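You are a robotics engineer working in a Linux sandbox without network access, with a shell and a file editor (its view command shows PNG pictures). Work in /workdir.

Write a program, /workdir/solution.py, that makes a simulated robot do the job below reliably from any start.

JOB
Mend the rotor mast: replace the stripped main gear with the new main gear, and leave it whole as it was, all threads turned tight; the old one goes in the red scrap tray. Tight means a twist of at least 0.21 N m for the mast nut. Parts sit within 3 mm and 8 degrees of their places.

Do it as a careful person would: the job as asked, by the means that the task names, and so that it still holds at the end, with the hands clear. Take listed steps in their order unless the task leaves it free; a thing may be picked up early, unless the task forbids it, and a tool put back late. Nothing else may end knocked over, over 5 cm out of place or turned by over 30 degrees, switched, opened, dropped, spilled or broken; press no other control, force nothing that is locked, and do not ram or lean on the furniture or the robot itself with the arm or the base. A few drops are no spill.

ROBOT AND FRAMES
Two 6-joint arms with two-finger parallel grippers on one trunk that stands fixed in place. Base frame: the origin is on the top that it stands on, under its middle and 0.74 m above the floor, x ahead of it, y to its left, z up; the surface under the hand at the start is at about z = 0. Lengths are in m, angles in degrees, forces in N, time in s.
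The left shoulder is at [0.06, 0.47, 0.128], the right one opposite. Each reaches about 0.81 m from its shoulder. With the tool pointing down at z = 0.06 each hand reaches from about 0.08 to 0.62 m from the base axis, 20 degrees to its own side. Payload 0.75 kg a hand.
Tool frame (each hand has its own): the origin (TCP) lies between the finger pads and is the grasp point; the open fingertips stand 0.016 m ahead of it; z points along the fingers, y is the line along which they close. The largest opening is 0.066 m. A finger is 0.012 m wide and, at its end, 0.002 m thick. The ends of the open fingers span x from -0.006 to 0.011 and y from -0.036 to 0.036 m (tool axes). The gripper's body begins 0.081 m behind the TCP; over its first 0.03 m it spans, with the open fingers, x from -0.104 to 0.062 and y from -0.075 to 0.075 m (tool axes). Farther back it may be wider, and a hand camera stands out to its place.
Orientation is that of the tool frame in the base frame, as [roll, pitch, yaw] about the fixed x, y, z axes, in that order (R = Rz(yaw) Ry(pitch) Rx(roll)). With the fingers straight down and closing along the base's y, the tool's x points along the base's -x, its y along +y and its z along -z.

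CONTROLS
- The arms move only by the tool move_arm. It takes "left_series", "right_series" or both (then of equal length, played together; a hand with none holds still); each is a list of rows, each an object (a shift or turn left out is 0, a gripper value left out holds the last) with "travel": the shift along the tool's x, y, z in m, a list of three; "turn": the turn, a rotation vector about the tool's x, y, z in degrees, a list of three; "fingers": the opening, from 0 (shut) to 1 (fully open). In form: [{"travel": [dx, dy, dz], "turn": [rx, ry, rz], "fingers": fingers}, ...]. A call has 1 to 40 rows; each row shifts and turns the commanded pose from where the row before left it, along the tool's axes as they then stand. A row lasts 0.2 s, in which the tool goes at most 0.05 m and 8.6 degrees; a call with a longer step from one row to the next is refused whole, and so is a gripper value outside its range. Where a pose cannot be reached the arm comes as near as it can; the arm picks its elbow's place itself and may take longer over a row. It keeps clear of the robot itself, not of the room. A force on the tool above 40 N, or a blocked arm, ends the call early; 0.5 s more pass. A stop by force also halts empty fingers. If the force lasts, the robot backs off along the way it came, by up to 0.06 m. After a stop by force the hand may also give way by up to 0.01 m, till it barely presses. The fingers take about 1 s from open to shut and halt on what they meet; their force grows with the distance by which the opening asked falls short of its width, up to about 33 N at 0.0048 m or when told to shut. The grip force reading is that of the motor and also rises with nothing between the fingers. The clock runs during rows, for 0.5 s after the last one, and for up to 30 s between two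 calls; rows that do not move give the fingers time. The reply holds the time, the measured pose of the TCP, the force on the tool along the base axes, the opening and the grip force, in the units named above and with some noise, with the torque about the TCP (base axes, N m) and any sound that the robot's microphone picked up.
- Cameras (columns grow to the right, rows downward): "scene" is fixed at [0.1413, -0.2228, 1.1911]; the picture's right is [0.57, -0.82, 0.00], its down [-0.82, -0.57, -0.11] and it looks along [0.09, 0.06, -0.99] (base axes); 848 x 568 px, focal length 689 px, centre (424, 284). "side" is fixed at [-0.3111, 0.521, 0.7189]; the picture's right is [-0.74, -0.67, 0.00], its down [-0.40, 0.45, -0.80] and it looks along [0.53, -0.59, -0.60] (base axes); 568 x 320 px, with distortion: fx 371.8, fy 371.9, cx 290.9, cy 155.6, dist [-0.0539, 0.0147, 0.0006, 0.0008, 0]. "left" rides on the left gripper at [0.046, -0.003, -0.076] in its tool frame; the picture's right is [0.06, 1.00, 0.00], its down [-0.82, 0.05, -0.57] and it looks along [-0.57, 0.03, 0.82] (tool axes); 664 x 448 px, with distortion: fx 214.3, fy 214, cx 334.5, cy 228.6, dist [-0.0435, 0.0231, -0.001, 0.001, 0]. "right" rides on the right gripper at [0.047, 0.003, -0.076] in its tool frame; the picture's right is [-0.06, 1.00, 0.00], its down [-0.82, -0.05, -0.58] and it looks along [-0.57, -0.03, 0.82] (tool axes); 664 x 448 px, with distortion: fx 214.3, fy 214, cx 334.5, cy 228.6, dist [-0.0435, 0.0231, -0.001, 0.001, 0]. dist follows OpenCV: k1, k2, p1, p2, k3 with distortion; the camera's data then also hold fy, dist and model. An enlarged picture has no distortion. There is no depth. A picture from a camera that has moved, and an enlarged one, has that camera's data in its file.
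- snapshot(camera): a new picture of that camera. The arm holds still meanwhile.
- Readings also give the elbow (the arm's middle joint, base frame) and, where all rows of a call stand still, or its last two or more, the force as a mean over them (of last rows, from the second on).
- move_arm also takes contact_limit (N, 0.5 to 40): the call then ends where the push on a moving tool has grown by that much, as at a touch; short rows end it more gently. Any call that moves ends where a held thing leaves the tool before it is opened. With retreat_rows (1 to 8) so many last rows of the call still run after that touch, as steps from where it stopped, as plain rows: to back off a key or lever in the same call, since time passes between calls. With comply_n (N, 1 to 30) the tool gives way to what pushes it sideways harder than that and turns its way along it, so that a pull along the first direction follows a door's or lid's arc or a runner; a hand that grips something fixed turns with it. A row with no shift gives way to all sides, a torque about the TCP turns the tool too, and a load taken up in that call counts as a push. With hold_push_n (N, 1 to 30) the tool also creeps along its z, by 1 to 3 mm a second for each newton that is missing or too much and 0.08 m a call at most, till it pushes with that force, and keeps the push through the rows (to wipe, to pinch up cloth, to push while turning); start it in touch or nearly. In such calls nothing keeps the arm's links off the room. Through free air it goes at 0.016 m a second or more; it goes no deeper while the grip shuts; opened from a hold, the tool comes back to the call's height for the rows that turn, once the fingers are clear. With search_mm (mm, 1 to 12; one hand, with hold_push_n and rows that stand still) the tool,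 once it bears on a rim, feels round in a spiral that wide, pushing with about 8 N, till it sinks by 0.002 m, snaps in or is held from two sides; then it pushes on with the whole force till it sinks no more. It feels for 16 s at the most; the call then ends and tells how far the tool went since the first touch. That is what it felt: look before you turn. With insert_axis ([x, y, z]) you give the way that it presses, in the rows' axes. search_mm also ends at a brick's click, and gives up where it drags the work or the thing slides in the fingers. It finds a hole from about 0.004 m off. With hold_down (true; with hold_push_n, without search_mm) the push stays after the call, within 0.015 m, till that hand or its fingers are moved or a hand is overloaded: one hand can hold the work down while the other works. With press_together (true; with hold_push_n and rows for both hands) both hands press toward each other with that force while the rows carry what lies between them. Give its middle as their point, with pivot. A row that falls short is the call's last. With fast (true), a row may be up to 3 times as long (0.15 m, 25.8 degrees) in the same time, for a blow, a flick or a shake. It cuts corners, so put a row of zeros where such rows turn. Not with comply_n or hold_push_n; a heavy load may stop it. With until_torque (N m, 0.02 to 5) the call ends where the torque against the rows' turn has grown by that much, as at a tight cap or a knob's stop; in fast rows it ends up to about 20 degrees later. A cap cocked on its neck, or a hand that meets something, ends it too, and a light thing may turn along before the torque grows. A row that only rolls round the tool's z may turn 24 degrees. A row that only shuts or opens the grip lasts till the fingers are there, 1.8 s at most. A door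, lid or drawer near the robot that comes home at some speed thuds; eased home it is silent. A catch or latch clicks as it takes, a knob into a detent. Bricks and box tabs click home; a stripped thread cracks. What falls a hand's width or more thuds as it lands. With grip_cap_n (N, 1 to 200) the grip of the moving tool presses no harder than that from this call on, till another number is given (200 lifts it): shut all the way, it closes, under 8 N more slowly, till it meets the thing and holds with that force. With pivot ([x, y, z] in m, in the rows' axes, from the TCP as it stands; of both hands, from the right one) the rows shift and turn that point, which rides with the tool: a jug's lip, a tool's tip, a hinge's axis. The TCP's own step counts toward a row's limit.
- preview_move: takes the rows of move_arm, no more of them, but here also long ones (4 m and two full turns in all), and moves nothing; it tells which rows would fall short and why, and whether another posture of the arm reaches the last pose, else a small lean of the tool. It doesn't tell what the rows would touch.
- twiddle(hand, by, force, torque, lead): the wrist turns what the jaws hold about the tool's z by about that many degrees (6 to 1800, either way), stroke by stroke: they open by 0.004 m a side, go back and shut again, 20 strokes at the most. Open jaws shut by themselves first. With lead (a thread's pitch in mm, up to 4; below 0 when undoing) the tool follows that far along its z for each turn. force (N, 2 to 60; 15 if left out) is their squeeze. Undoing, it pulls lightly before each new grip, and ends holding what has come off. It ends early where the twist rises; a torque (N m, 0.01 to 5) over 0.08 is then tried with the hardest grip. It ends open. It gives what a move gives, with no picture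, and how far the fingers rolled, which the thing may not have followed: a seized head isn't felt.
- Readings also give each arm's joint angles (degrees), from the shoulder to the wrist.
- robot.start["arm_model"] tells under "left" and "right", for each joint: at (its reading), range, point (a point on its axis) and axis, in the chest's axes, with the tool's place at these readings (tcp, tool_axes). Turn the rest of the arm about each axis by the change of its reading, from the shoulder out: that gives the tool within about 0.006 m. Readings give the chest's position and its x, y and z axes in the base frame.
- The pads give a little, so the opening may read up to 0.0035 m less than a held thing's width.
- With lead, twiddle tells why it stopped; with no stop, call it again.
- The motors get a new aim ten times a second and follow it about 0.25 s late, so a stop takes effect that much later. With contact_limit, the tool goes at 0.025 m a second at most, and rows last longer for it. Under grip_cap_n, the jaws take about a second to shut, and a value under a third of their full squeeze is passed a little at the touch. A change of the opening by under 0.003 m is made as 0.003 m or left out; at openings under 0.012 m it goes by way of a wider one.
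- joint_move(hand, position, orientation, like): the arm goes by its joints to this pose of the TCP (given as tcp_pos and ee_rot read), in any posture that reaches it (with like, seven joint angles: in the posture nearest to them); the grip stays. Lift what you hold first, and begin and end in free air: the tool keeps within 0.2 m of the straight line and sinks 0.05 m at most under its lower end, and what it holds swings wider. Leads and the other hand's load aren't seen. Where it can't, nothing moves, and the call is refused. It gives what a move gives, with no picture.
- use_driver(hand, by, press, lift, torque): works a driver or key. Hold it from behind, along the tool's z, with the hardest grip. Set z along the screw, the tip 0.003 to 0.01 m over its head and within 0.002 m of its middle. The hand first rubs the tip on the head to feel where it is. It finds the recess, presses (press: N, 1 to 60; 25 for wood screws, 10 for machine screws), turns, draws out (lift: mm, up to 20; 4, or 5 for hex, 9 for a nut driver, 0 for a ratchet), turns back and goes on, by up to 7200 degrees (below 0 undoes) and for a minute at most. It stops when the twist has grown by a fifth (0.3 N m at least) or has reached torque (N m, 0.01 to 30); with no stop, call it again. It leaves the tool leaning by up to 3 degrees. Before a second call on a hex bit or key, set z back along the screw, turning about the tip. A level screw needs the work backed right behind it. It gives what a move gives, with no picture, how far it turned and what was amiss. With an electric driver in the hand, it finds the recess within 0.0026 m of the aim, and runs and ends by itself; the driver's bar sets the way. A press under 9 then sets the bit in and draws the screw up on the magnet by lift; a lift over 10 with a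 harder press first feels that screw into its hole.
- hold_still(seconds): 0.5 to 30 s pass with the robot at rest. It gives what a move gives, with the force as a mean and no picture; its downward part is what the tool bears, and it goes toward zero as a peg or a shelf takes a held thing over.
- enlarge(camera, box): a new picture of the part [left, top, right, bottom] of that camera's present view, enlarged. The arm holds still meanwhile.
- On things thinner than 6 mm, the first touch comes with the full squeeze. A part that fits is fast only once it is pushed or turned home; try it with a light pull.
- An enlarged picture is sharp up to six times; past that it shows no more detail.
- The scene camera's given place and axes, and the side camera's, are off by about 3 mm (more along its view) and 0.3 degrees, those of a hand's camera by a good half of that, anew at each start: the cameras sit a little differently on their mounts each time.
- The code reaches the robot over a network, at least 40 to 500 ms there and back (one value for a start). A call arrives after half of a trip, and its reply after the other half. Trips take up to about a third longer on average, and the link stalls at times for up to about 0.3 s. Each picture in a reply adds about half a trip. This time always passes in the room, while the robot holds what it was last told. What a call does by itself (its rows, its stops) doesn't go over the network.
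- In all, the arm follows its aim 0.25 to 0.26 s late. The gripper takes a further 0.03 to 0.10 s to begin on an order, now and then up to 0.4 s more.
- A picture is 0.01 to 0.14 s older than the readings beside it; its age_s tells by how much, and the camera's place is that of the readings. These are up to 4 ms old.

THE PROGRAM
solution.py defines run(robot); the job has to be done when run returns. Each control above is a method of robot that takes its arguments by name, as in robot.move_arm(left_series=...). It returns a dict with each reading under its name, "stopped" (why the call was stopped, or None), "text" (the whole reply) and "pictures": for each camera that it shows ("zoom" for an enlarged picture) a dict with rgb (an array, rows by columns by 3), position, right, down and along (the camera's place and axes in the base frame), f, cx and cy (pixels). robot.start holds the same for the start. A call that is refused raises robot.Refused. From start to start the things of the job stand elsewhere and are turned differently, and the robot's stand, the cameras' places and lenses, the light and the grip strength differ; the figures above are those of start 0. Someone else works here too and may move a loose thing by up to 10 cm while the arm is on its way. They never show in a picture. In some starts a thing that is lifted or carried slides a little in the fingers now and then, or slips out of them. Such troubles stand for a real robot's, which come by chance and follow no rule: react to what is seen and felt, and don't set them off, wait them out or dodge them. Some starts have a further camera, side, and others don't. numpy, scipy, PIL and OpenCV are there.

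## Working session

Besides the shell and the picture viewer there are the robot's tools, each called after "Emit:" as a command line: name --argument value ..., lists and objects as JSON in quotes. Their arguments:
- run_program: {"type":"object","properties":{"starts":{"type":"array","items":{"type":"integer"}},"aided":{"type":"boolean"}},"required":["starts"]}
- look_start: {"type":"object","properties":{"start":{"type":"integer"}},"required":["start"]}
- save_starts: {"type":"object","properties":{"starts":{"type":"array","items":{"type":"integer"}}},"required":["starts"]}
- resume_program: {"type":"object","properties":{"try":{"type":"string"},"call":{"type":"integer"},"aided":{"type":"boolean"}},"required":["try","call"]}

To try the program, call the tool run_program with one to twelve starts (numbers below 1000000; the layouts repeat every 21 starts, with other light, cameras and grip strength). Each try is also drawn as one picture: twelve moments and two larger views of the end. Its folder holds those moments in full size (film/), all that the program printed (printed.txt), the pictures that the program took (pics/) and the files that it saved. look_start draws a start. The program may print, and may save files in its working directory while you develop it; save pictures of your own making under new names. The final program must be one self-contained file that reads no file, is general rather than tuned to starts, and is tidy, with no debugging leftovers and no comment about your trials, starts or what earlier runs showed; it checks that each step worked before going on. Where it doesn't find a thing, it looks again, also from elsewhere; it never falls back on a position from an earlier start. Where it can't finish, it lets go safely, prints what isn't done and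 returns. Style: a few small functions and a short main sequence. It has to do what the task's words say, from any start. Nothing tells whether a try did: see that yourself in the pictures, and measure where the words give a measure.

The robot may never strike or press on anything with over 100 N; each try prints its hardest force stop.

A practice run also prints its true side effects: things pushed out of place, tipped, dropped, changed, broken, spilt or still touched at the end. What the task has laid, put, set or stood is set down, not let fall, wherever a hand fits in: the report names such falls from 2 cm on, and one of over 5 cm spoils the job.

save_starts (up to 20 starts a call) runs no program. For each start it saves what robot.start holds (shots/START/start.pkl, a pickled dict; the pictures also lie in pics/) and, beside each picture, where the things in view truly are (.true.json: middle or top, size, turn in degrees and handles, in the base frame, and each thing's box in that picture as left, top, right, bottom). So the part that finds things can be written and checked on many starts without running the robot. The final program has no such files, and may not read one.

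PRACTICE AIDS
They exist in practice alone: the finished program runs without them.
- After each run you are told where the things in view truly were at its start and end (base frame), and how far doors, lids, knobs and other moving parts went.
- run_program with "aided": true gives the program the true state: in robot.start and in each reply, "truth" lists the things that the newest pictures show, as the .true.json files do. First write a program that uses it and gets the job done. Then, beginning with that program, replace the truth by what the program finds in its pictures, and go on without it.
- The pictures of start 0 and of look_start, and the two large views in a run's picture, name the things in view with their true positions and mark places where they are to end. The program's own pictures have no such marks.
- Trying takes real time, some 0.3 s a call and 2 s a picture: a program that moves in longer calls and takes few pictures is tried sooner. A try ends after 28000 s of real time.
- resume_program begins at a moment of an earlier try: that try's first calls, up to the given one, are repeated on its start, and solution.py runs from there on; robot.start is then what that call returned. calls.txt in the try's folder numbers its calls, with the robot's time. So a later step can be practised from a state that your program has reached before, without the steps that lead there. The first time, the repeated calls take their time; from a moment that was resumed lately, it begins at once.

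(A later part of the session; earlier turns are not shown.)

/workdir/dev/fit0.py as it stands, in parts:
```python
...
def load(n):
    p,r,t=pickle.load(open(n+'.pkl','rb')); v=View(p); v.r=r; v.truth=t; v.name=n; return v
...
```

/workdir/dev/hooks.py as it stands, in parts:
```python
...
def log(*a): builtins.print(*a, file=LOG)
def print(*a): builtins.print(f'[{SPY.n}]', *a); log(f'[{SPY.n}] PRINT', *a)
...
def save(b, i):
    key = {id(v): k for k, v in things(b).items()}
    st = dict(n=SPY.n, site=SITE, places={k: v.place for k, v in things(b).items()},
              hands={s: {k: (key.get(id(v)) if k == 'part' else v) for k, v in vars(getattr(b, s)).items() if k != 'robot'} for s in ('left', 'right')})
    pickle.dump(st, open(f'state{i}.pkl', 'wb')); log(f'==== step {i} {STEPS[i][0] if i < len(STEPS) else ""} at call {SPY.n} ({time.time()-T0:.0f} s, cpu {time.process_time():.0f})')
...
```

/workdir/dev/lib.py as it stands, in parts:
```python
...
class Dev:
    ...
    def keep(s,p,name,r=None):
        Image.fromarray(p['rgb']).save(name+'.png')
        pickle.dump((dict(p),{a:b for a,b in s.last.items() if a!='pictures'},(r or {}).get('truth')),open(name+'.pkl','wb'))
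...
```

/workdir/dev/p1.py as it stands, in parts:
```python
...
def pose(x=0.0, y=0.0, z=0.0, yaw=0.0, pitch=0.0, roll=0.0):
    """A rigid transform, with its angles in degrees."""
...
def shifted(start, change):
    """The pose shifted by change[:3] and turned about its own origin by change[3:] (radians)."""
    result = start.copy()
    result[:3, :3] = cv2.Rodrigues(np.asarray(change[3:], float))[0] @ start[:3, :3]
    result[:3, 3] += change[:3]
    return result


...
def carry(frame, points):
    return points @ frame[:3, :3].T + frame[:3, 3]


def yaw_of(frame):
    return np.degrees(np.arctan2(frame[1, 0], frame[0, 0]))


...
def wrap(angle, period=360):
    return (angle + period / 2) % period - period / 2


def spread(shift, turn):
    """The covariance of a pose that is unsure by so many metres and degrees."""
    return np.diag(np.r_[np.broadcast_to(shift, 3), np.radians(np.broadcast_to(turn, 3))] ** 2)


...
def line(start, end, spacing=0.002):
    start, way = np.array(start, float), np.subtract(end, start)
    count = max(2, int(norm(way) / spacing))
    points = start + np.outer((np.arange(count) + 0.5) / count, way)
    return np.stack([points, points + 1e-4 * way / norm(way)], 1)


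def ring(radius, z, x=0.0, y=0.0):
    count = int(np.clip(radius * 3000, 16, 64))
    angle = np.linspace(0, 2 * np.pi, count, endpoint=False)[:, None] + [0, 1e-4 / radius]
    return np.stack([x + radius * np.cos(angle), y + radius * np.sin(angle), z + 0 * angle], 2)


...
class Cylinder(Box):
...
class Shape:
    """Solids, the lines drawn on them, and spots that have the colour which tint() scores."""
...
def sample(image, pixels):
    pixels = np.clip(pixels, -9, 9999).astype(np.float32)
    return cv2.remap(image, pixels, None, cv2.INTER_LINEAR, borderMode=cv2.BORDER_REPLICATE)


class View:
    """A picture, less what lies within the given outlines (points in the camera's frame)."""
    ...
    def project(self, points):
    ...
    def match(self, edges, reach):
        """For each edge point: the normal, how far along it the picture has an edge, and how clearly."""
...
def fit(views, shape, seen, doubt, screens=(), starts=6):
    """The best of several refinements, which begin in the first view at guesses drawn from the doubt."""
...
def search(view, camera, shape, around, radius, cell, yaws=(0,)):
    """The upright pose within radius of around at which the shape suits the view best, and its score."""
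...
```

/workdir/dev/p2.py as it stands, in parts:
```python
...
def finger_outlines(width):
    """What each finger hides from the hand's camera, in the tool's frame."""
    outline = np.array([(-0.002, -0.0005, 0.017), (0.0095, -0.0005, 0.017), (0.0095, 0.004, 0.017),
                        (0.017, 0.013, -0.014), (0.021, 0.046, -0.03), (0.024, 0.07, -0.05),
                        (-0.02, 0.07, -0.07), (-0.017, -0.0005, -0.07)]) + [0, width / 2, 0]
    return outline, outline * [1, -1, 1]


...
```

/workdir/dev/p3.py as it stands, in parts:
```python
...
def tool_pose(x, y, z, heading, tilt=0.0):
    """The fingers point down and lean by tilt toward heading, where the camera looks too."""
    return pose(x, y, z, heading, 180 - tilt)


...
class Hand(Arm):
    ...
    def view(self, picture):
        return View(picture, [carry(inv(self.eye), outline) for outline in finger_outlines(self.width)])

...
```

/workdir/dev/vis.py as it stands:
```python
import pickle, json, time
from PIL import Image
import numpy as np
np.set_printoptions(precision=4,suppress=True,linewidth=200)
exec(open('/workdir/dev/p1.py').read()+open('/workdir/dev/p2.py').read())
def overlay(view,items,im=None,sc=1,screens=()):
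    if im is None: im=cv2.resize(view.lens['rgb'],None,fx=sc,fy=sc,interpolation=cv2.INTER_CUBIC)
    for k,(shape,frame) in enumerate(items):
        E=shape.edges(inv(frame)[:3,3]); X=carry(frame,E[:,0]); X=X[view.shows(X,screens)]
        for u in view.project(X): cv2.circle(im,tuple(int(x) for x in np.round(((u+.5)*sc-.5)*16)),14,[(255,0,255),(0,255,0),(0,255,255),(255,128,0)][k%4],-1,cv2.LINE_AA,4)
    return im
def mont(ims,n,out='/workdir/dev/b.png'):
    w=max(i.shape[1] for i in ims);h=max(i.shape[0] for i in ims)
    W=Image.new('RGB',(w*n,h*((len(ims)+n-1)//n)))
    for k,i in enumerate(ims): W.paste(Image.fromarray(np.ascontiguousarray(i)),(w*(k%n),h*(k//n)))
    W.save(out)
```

View /workdir/dev/a.png

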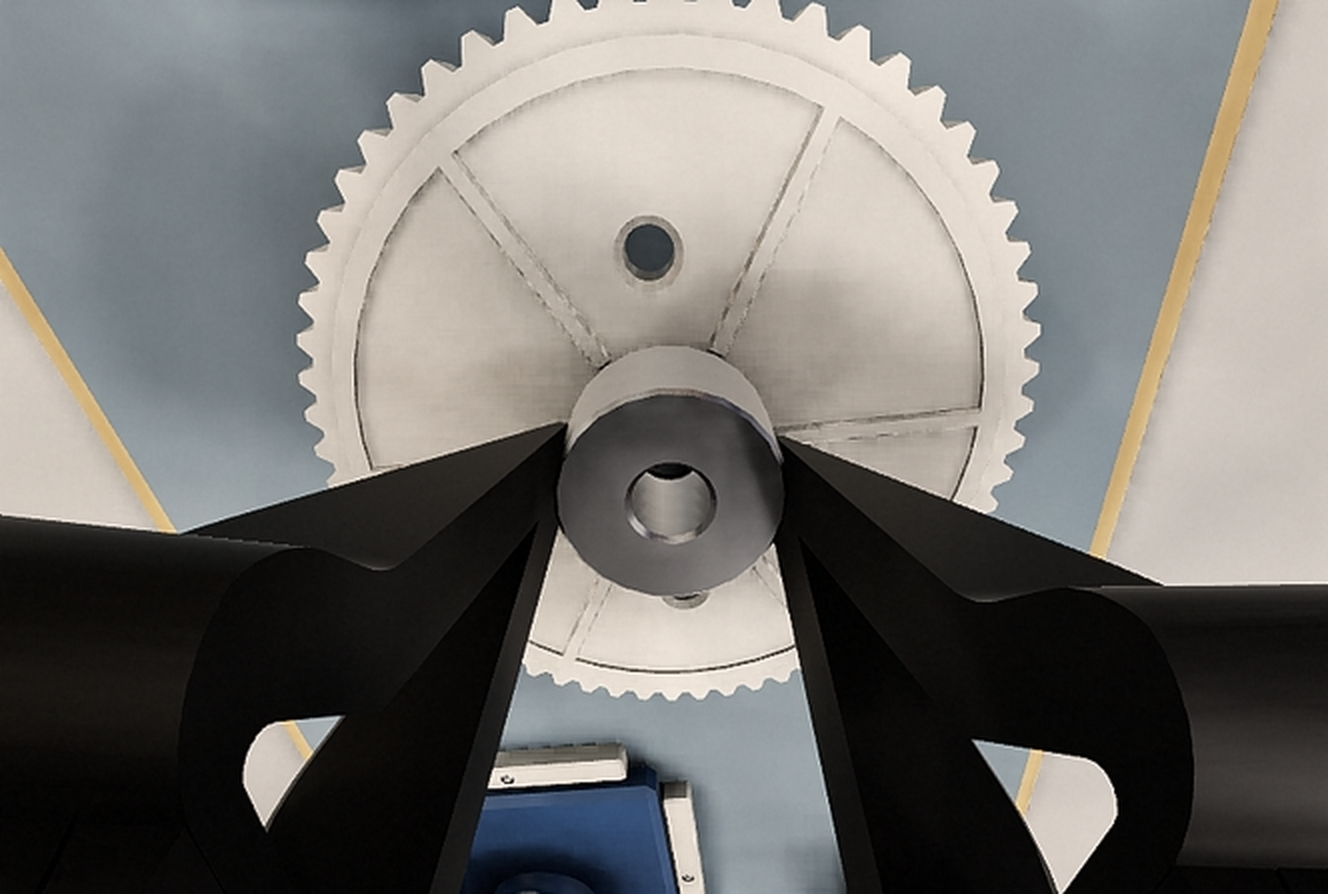

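View /workdir/dev/b.png

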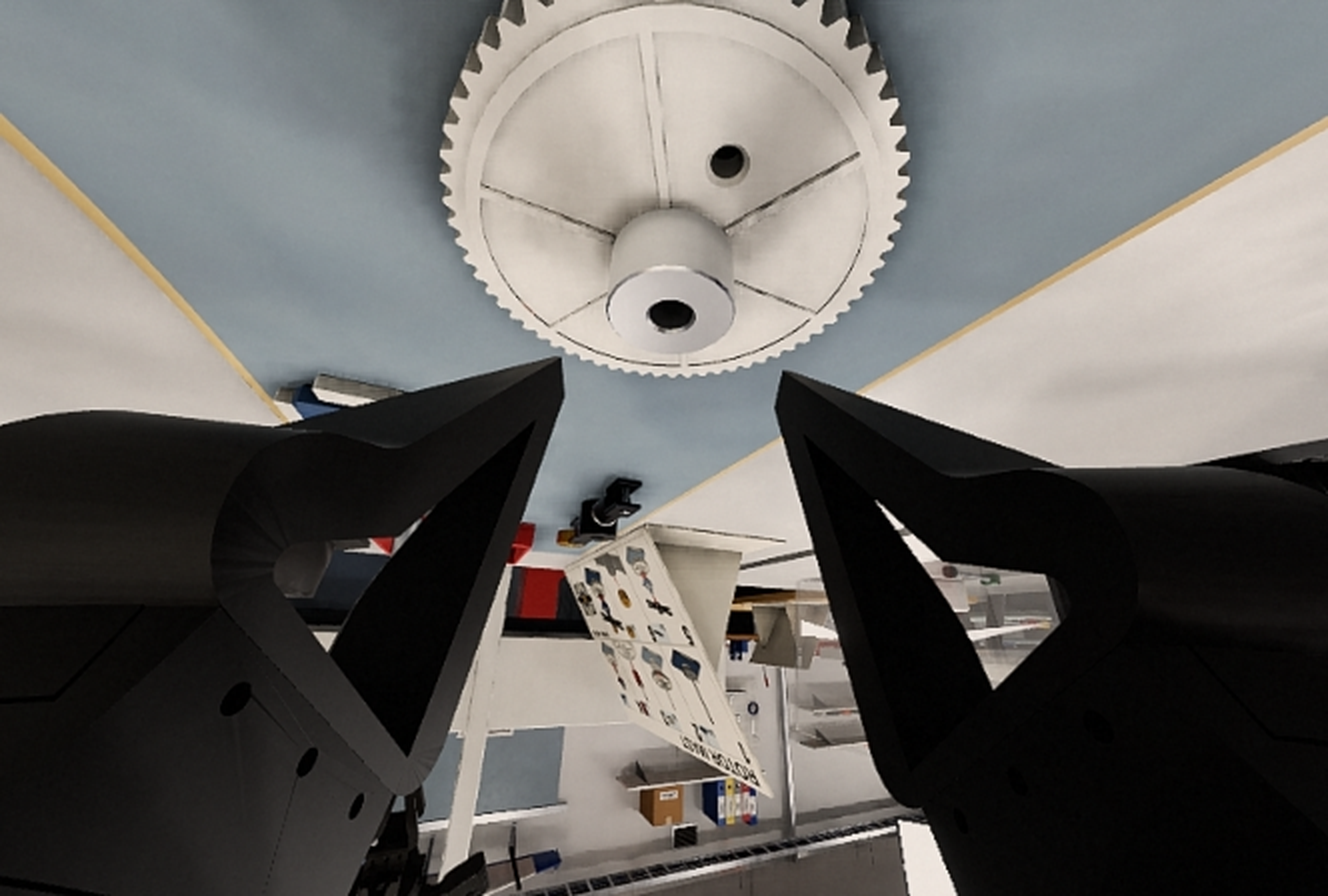

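```bash
cd /workdir/dev; cat > rec.py <<'E'
from vis import *
import glob
def records(pattern, keep=lambda r: True):
    for f in sorted(glob.glob(f'/workdir/runs/{pattern}/rec.pk')):
        with open(f,'rb') as h:
            while True:
                try: r=pickle.load(h)
                except EOFError: break
                r['run']=f.split('/')[-2]
                if keep(r): yield r
def views_of(r):
    out=[]
    for lens,clear in r['pics']:
        v=View(dict(lens,rgb=cv2.imdecode(lens['rgb'],cv2.IMREAD_UNCHANGED))); v.clear=cv2.imdecode(clear,0).astype(np.float32); out.append(v)
    return out
def loadp(f):
    d=json.load(open(f.replace('.png','.json'))); d['rgb']=np.array(Image.open(f).convert('RGB')); return d
def rectify(view,frame,z,half=0.06,n=1000):
    s=np.linspace(-half,half,n); X,Y=np.meshgrid(s,-s)
    P=np.stack([X,Y,0*X+z],-1)
    return sample(view.lens['rgb'].astype(np.float32),view.project(carry(frame,P))).clip(0,255).astype(np.uint8)
E
cat > g3.py <<'E'
from rec import *
p=loadp('/workdir/runs/022_start15/pics/289_zoom.png')
st=pickle.load(open('/workdir/runs/022_start15/state7.pkl','rb')); eye=st['hands']['left']['eye']
v=View(p,[carry(inv(eye),o) for o in finger_outlines(.0306)])
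grasp=tool_pose(0,0,.021,-60+39-78,0)@pose(-0.003,0,-0.010)
hold=inv(grasp)
S=Shape([Cylinder(0.016,0.010,0.028)],[ring(0.047,0.011),ring(0.006,0.028)]+[ring(0.0047,0.010,y=y) for y in(-.028,.028)])
ch,_,s=fit([v],S,lambda c:inv(eye)@shifted(hold,c),spread([.002,.001,.002],[1,2,4]),starts=30)
print(ch,s); fr=inv(eye)@shifted(hold,ch)
im=rectify(v,fr,0.010,0.06,1201)
for k in range(0,1201,100):
    cv2.line(im,(k,595),(k,605),(255,0,0),1); cv2.line(im,(595,k),(605,k),(255,0,0),1)
Image.fromarray(im).save('a.png')
E
python g3.py
```

```text
Traceback (most recent call last):
  File "/workdir/dev/g3.py", line 5, in <module>
    grasp=tool_pose(0,0,.021,-60+39-78,0)@pose(-0.003,0,-0.010)
          ^^^^^^^^^
NameError: name 'tool_pose' is not defined
```

View /workdir/dev/a.png

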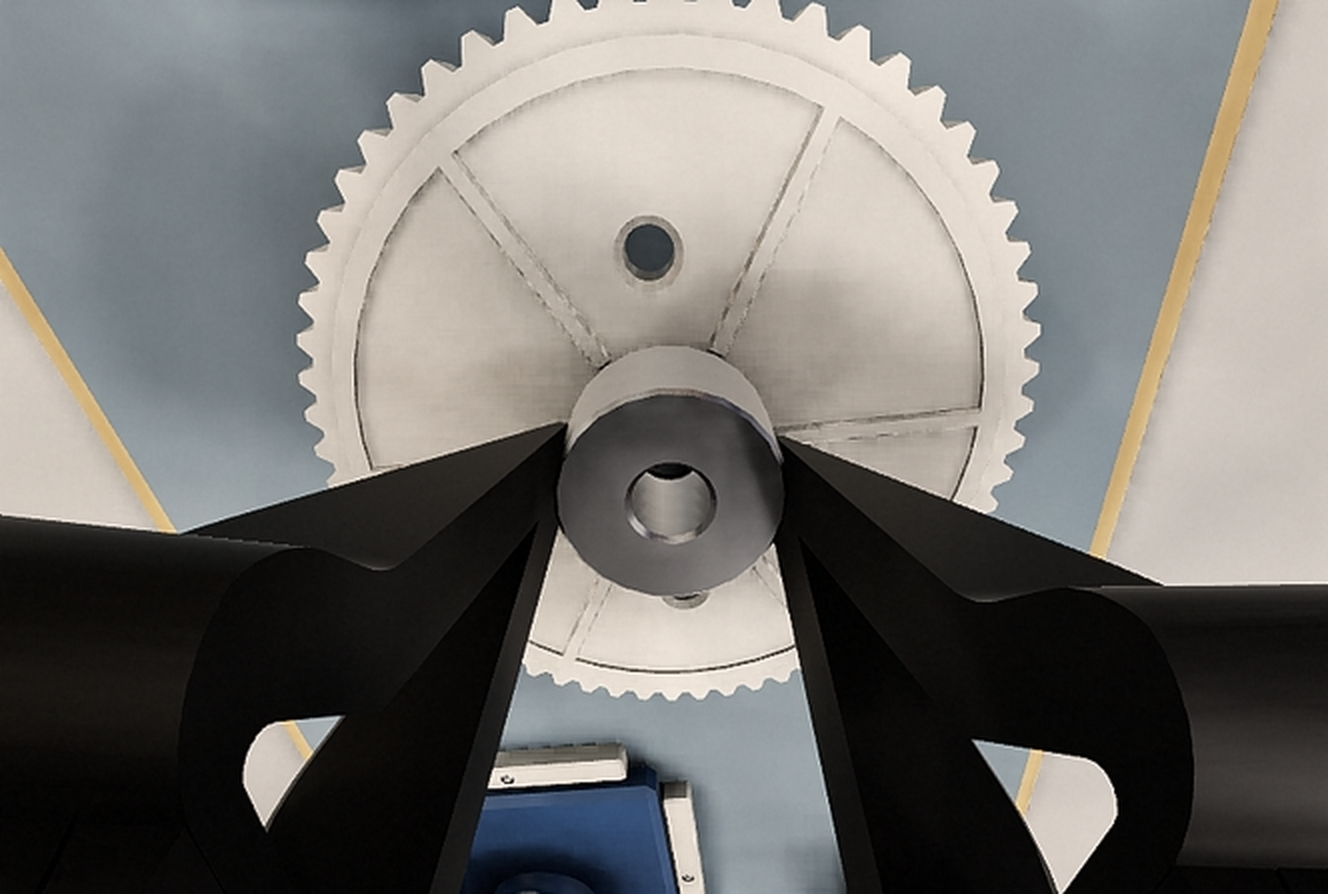

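```bash
cd /workdir/dev; sed -i "s#open('/workdir/dev/p2.py').read())#open('/workdir/dev/p2.py').read()+open('/workdir/dev/p3.py').read()+open('/workdir/dev/p4.py').read())#" vis.py; python g3.py && echo ok
```

```text
[ 0.0004  0.0001  0.0004  0.005   0.0098 -0.0039] 0.8298779170930254
ok
```

View /workdir/dev/a.png

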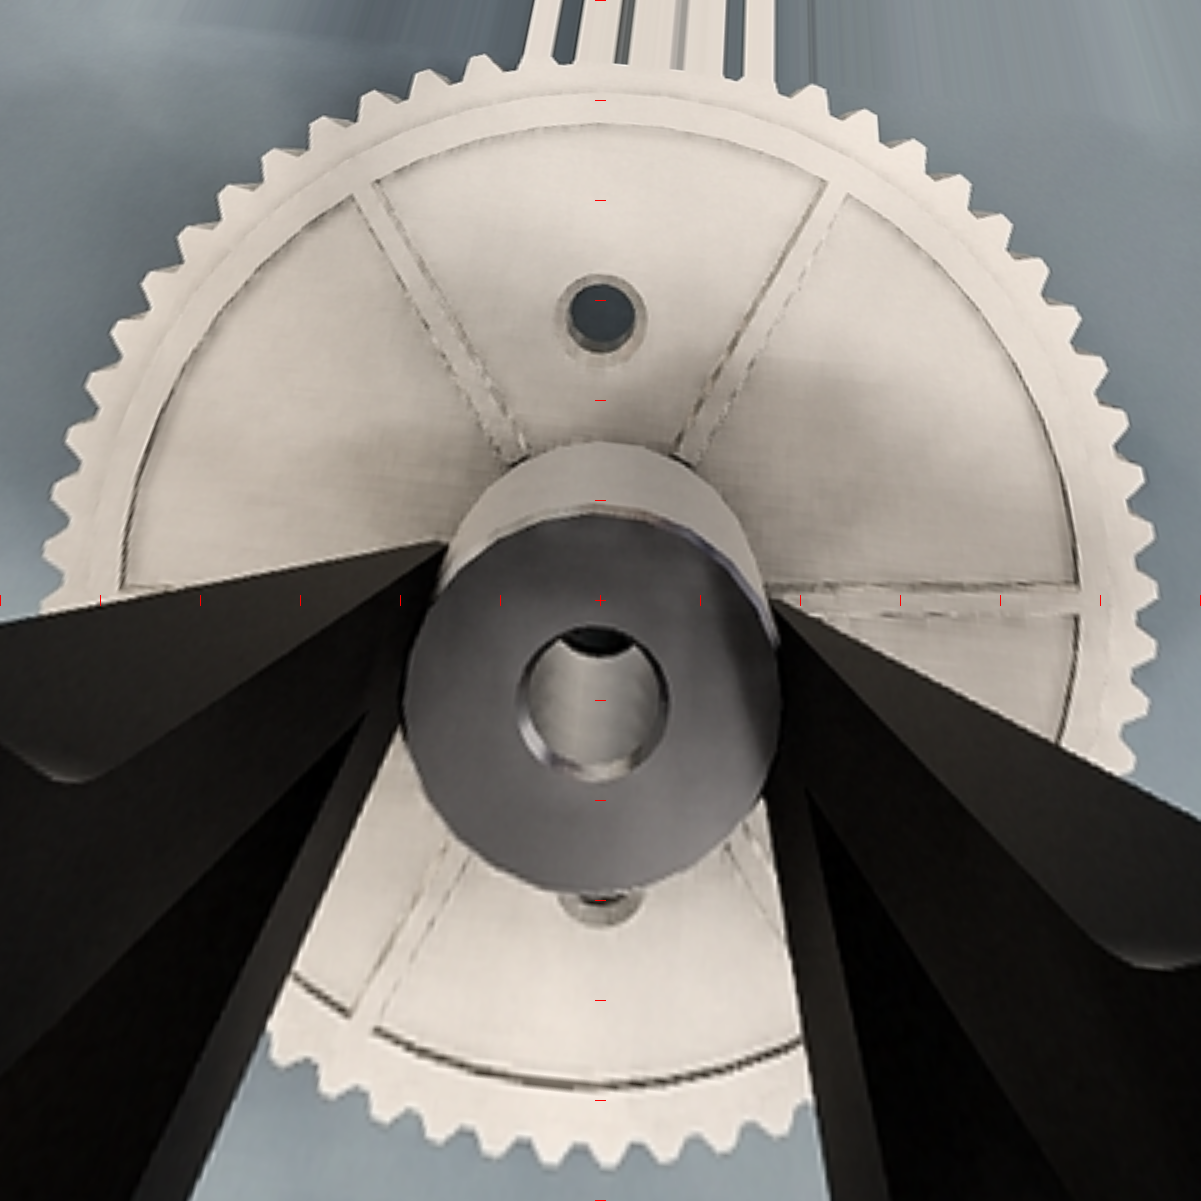

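```bash
cd /workdir/runs; grep -H "\] hold " 022_*/log.txt | sed 's/022_start//; s/\/log.txt:/ /; s/hold //; s/part \[[^]]*\]//' | python -c "
import sys,re,collections,numpy as np
np.set_printoptions(precision=1,suppress=True,linewidth=200)
G=collections.defaultdict(list)
for l in sys.stdin:
    m=re.match(r'(\d+) \[(\d+)\] (\w+) (.*) s([\d.]+) w([\d.]+) d \[(.*?)\] \[(.*?)\].*est-true \[(.*?)\]',l)
    if not m: print('??',l.strip()); continue
    d=np.array((m[7]+' '+m[8]).split(),float); e=np.array(m[9].split(),float)
    G[m[4]].append((d,e,float(m[5]),l.strip()))
for k,v in G.items():
    d=np.array([a[0] for a in v]); e=np.array([a[1] for a in v]); print(k,len(v),'d mean',d.mean(0),'sd',d.std(0),'| err mean',e.mean(0),'sd',e.std(0),'s',np.min([a[2] for a in v]))
    for a in v:
        if abs(a[0][:3]).max()>2.2 or abs(a[1]).max()>2.2 : print('    ',a[3][:150])
"

```

```text
mast nut 24 d mean [ 0.2 -0.1 -0.1  0.  -0.1  0. ] sd [0.6 0.1 1.3 0.1 0.3 0. ] | err mean [-0.2  0.9  0.1] sd [0.6 1.1 0.8] s 0.76
     10 [86] True mast nut s0.79 w0.031 d [-0.3 -0.2  2.1] [ 0.1 -0.2 -0. ]  y-0.1 l1.0 |est-true [ 0.6  3.6 -1.1] ty149.0 tt1
     19 [410] True mast nut s0.82 w0.0299 d [ 1.3 -0.1  2.3] [0.1 0.3 0. ]  y108.6 l0.2 |est-true [-0.3  0.9 -0.3] ty-87.0 tt0
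     9 [84] True mast nut s0.84 w0.0308 d [-0.2 -0.4  1.2] [ 0.3 -0.2 -0. ]  y0.2 l0.4 |est-true [ 0.7  3.  -1.2] ty146.0 tt0
rotor head 25 d mean [-0.1 -0.   0.1 -0.2  0.1 -0.1] sd [0.7 0.1 1.8 0.3 0.7 1.1] | err mean [-0.3  0.3 -0.7] sd [0.5 0.7 0.5] s 0.68
     10 [110] True rotor head s0.74 w0.031 d [-0.8  0.   4.2] [-0.1 -0.  -1.9]  y1.9 l0.3 |est-true [ 0.3  0.5 -1.7] ty2.0 tt0
     11 [396] True rotor head s0.76 w0.0309 d [ 0.5 -0.   3.6] [-0.   0.2  1.2]  y-1.0 l0.7 |est-true [-0.7 -0.  -1. ] ty-1.0 tt0
     17 [112] True rotor head s0.75 w0.031 d [-0.2  0.1  2.9] [ 0.1  0.5 -4.6]  y4.6 l0.4 |est-true [-0.5  0.8 -0.7] ty5.0 tt0
     2 [370] True rotor head s0.76 w0.031 d [ 1.5  0.1 -5.4] [-1.1  2.8  0. ]  y-0.1 l3.3 |est-true [-1.1  0.5 -0.1] ty0.0 tt3
swashplate 28 d mean [ 0.4 -0.1 -0.4 -0.1  0.1  0.7] sd [0.9 0.1 0.9 0.3 0.3 2.9] | err mean [-0.3  0.2  0.2] sd [0.5 0.6 0.5] s 0.65
bearing block 24 d mean [ 0.1 -0.   0.7 -0.1  0.1 -0. ] sd [0.5 0.3 2.4 0.6 0.2 0.1] | err mean [-0.2  0.3  0.8] sd [0.3 0.4 0.5] s 0.71
     15 [184] True bearing block s0.91 w0.0281 d [ 0.6 -0.2  4.5] [0.2 0.2 0. ]  y-89.7 l0.4 |est-true [-0.8  0.3  1.2] ty257.0 tt0
     5 [190] True bearing block s0.84 w0.0288 d [-0.5  1.2 11. ] [-2.8 -0.4 -0.7]  y-89.3 l2.8 |est-true [-0.6  0.   0.3] ty269.0 tt3
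stripped gear 12 d mean [-0.1 -0.2 -0.4  0.1 -0.6  0.8] sd [0.9 0.3 1.3 0.5 0.4 0.9] | err mean [-0.1  0.3  0.4] sd [0.5 1.2 0.9] s 0.5
     10 [215] True stripped gear s0.54 w0.0312 d [ 1.9  0.8 -4.1] [0.1 0.2 2.7]  y2.4 l2.2 |est-true [-1.3 -3.2  2.2] ty0.0 tt1
new gear 42 d mean [ 0.5  0.2 -0.7 -0.2  1.  -0.6] sd [0.9 0.2 0.9 0.4 2.7 1. ] | err mean [-0.5  0.8  0.6] sd [0.7 1.  1. ] s 0.44
     0 [252] True new gear s0.48 w0.0308 d [ 1.6 -0.1  0.2] [-0.2 -0.3 -0.7]  y0.9 l0.4 |est-true [-0.7  2.1  2.3] ty-1.0 tt0
     10 [280] True new gear s0.48 w0.0307 d [ 3.   0.4 -2.6] [0.  0.3 0.4]  y-0.4 l0.9 |est-true [-0.6  2.6  1.8] ty172.0 tt1
     10 [293] True new gear s0.53 w0.0305 d [ 0.8  0.2 -0.8] [0.5 1.9 1.6]  y-1.3 l2.1 |est-true [-0.3  2.6  2. ] ty177.0 tt2
     15 [281] True new gear s0.54 w0.031 d [ 2.6  0.2 -2.3] [-0.5  0.  -0.3]  y0.6 l0.6 |est-true [-1.2  1.8  1.5] ty182.0 tt0
     15 [315] True new gear s0.48 w0.0302 d [ 1.8 -0.1 -2.9] [-0.   7.4 -0.7]  y-1.6 l7.3 |est-true [-1.3  1.8  1.9] ty182.0 tt10
     15 [327] True new gear s0.52 w0.0302 d [ 2.3  0.5 -2.5] [0.2 9.  1.9]  y-3.6 l9.0 |est-true [-0.7  1.   0.7] ty182.0 tt9
     3 [254] True new gear s0.53 w0.0308 d [ 1.4  0.5 -1.5] [-0.2 -0.1  0.4]  y-0.1 l0.7 |est-true [-0.7  1.9  2.4] ty-2.0 tt1
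     3 [263] True new gear s0.44 w0.0304 d [ 2.3 -0.2 -2.1] [-0.5 10.5 -1.6]  y1.6 l10.7 |est-true [-0.9  1.3  1.6] ty2.0 tt9
     3 [287] True new gear s0.47 w0.0304 d [ 1.8  0.5 -2. ] [-0.2  7.8  0.9]  y-2.2 l7.9 |est-true [-2.2  3.  -1. ] ty0.0 tt7
```

```bash
cd /workdir/dev; cat > g4.py <<'E'
from rec import *
import re
data=[]
for R in sorted(glob.glob('/workdir/runs/022_start*')):
    st=pickle.load(open(R+'/state7.pkl','rb')); eye=st['hands']['left']['eye']
    fs=sorted(glob.glob(R+'/pics/*.png'))
    pairs=[(a,b) for a,b in zip(fs,fs[1:]) if a.endswith('_left.png') and b.endswith('_zoom.png')][1:]
    lines=[l for l in open(R+'/log.txt') if re.search(r'\] hold \w+ new gear',l)]
    assert len(pairs)==len(lines),(R,len(pairs),len(lines))
    hold=None
    for (a,b),l in zip(pairs,lines):
        m=re.search(r's([\d.]+) w([\d.]+) d \[(.*?)\] \[(.*?)\] part \[(.*?)\] y([-\d.]+).*est-true \[(.*?)\] ty([-\d.]+) tt(\d+)',l)
        d=np.array(m[3].split(),float)/1000; r=np.radians(np.array(m[4].split(),float)); part=np.array(m[5].split(),float); err=np.array(m[7].split(),float)
        tilted=part[2]>150
        if not tilted: 
            data.append(dict(R=R[-7:],tilted=False,a=a,b=b,eye=eye,w=float(m[2]))); hold=None; continue
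        if hold is None: hold=inv(tool_pose(0,0,.021,-69,32)@pose(-0.003,0,-0.010))
        prior=hold; hold=shifted(hold,np.r_[d,r])
        data.append(dict(R=R[-7:],tilted=True,a=a,b=b,eye=eye,w=float(m[2]),prior=prior,old=hold,err=err,yaw=float(m[6]),ty=wrap(float(m[8]),180),tt=int(m[9])))
pickle.dump(data,open('g4.pkl','wb')); print(len(data),sum(d['tilted'] for d in data))
E
python g4.py
cat > g5.py <<'E'
from rec import *
import sys
data=[d for d in pickle.load(open('g4.pkl','rb')) if d['tilted']]
for d in data:
    o=[carry(inv(d['eye']),x) for x in finger_outlines(d['w'])]
    d['views']=[View(loadp(d['a']),o),View(loadp(d['b']),o)]
def fine(P):
    marks=[ring(P['rin'],P['zr']),ring(P['bore'],0.028)]+[ring(P['hole'],0.010,y=y) for y in(-.028,.028)]
    for yaw in range(0,360,60):
        for y in(-P['sp'],P['sp']): marks.append(carry(pose(yaw=yaw),line((.018,y,P['zs']),(.046,y,P['zs']),.003)))
    if P['teeth']:
        for yaw in range(0,360,6):
            for s in(-1,1): marks.append(carry(pose(yaw=yaw+P['ph']),line((P['root'],s*P['wr'],.010),(P['tip'],s*P['wt'],.010),1)[:1]))
    return Shape([Cylinder(P['hub'],P['h0'],P['h1'])],marks)
P=dict(rin=.0475,zr=.011,bore=.0062,hole=.0046,sp=.0015,zs=.011,teeth=0,ph=1,root=.0537,wr=.0022,tip=.056,wt=.0008,hub=.016,h0=.010,h1=.028)
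def test(S,doubt,starts=24,show=False):
    E=[];ims=[]
    for d in data:
        ch,_,s=fit(d['views'],S,lambda c:inv(d['eye'])@shifted(d['prior'],c),doubt,starts=starts)
        h=shifted(d['prior'],ch); d['new']=h
        T=pose(yaw=d['yaw'])@inv(d['old'])
        c=np.array([0,0,.014]); e=d['err']+1000*(carry(T@h,c)-carry(T@d['old'],c))
        E.append(np.r_[e,wrap(yaw_of(T@h)-d['ty'],180),s]); print(d['R'],'old',d['err'],round(wrap(d['yaw']-d['ty'],180),1),'new',E[-1].round(2),'d',(ch[:3]*1000).round(1),np.degrees(ch[3:]).round(1))
        ims.append(overlay(d['views'][1],[(S,inv(d['eye'])@h)]))
    E=np.array(E); print('mean',E.mean(0),'sd',E.std(0)); return ims
if __name__=='__main__':
    ims=test(fine(P),spread([0.004, 0.001, 0.004], [1, 5, 5])); mont([ims[i] for i in(0,1,4,9)],2)
E
python g5.py
```

```text
42 23
_start0 old [-0.7  2.1  2.3] 1.9 new [-0.08  0.8   1.25  1.21  0.54] d [0.7 0.2 2. ] [-0.4 -1.4  0.3]
_start0 old [-1.6  2.   2.2] 2.0 new [-1.03  0.74  1.17  1.54  0.54] d [-0.8  0.3  1.7] [-0.3 -1.   0.9]
start10 old [-0.6  2.6  1.8] 7.6 new [0.06 1.41 0.74 8.32 0.59] d [ 2.1  0.6 -0.8] [-0.5 -1.  -0.1]
start10 old [-0.3  2.6  2. ] 1.7 new [0.36 1.4  1.06 7.21 0.6 ] d [-0.1  0.3  0.9] [-2.1  0.6 -3.2]
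start11 old [ 0.2 -0.4  0.4] 2.5 new [-0.38  0.75  0.89  2.18  0.61] d [ 0.3  0.3 -1.4] [-0.4 -1.4  0. ]
start15 old [-1.2  1.8  1.5] -1.4 new [-0.67  0.42  0.48 -2.24  0.66] d [ 1.6  0.2 -0.5] [-0.  -1.4  0.4]
start15 old [-1.5  1.7  1.6] -2.1 new [-0.9   0.42  0.63 -2.65  0.63] d [-0.1 -0.   1.2] [-0.7  1.1 -1.4]
start15 old [-1.4  2.   1.3] -3.0 new [-0.72  0.81  0.55 -2.74  0.63] d [0.1 0.2 0.7] [-1.3  2.3 -1.1]
start15 old [-1.3  1.8  1.9] -3.6 new [-0.7   0.47  0.31 -2.68  0.58] d [ 2.4  0.5 -1.2] [-1.7 10.2 -0.3]
start15 old [-0.6  1.1  0.6] -3.7 new [-0.8   1.72  0.77 -3.19  0.64] d [ 1.1  0.1 -1.1] [-0.7 -1.2 -1.6]
start15 old [-0.5  1.5  0.7] -1.3 new [-0.7   2.05  0.88 -1.92  0.66] d [ 0.7 -0.  -0.9] [ 0.1  0.2 -0.2]
start17 old [-0.5 -0.7  0.2] 3.1 new [-0.85  0.03  0.39  2.36  0.62] d [ 0.7  0.3 -1.1] [-0.1 -1.5  0.6]
start19 old [-2.   0.3 -1.6] 2.6 new [-2.32  0.9  -1.44  2.65  0.63] d [ 0.3  0.2 -0.3] [-0.5 -1.2 -0.1]
_start2 old [0.8 0.3 0.8] -1.9 new [ 0.42  0.83  1.   -2.03  0.65] d [ 1.4  0.1 -1.2] [-0.1 -1.   0.1]
_start3 old [-0.7  1.9  2.4] 1.9 new [-0.13  0.48  1.41  2.82  0.57] d [0.3 0.6 0.3] [-0.9 -1.5 -0.3]
_start3 old [-0.9  1.3  1.6] -0.4 new [-0.4   0.19  0.62  2.04  0.55] d [ 1.6 -0.2 -0.1] [-1.7  7.9 -3.7]
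_start3 old [-1.   2.1  1.7] -0.5 new [-3.04  5.    2.65  0.08  0.47] d [ 3.3 -1.2 -5.2] [ 0.2  4.1 -2.1]
_start3 old [-1.4  2.1  1.8] -1.4 new [-0.71  0.8   1.27 -0.73  0.49] d [-0.4  0.2  1. ] [-0.7  1.5 -0. ]
_start3 old [-0.5  0.9  0.3] 2.2 new [-0.68  1.51  0.38  1.85  0.57] d [ 0.6  0.6 -1.4] [-0.4 -1.   0.3]
_start5 old [-0.2  1.4  1.9] -3.5 new [-0.51  2.13  2.   -3.64  0.6 ] d [-0.6  0.  -1.2] [-0.2 -1.4 -0.2]
_start6 old [-0.3 -0.3 -0.4] 0.7 new [-0.58  0.41 -0.22 -0.76  0.57] d [ 1.2  0.1 -0.8] [-0.2 -1.3 -0.1]
_start8 old [-1.  -0.1  0.4] 0.7 new [-1.45  0.77  0.56 -1.84  0.6 ] d [ 0.3  0.2 -1.5] [-0.3 -1.1  0.2]
_start9 old [-0.   0.5  0.6] 2.2 new [-0.2   1.1   0.63 -1.92  0.58] d [ 0.4  0.1 -0.7] [-0.2 -1.1  0.2]
mean [-0.6972  1.0923  0.782   0.2571  0.5905] sd [0.7527 0.996  0.7479 3.1099 0.049 ]
```

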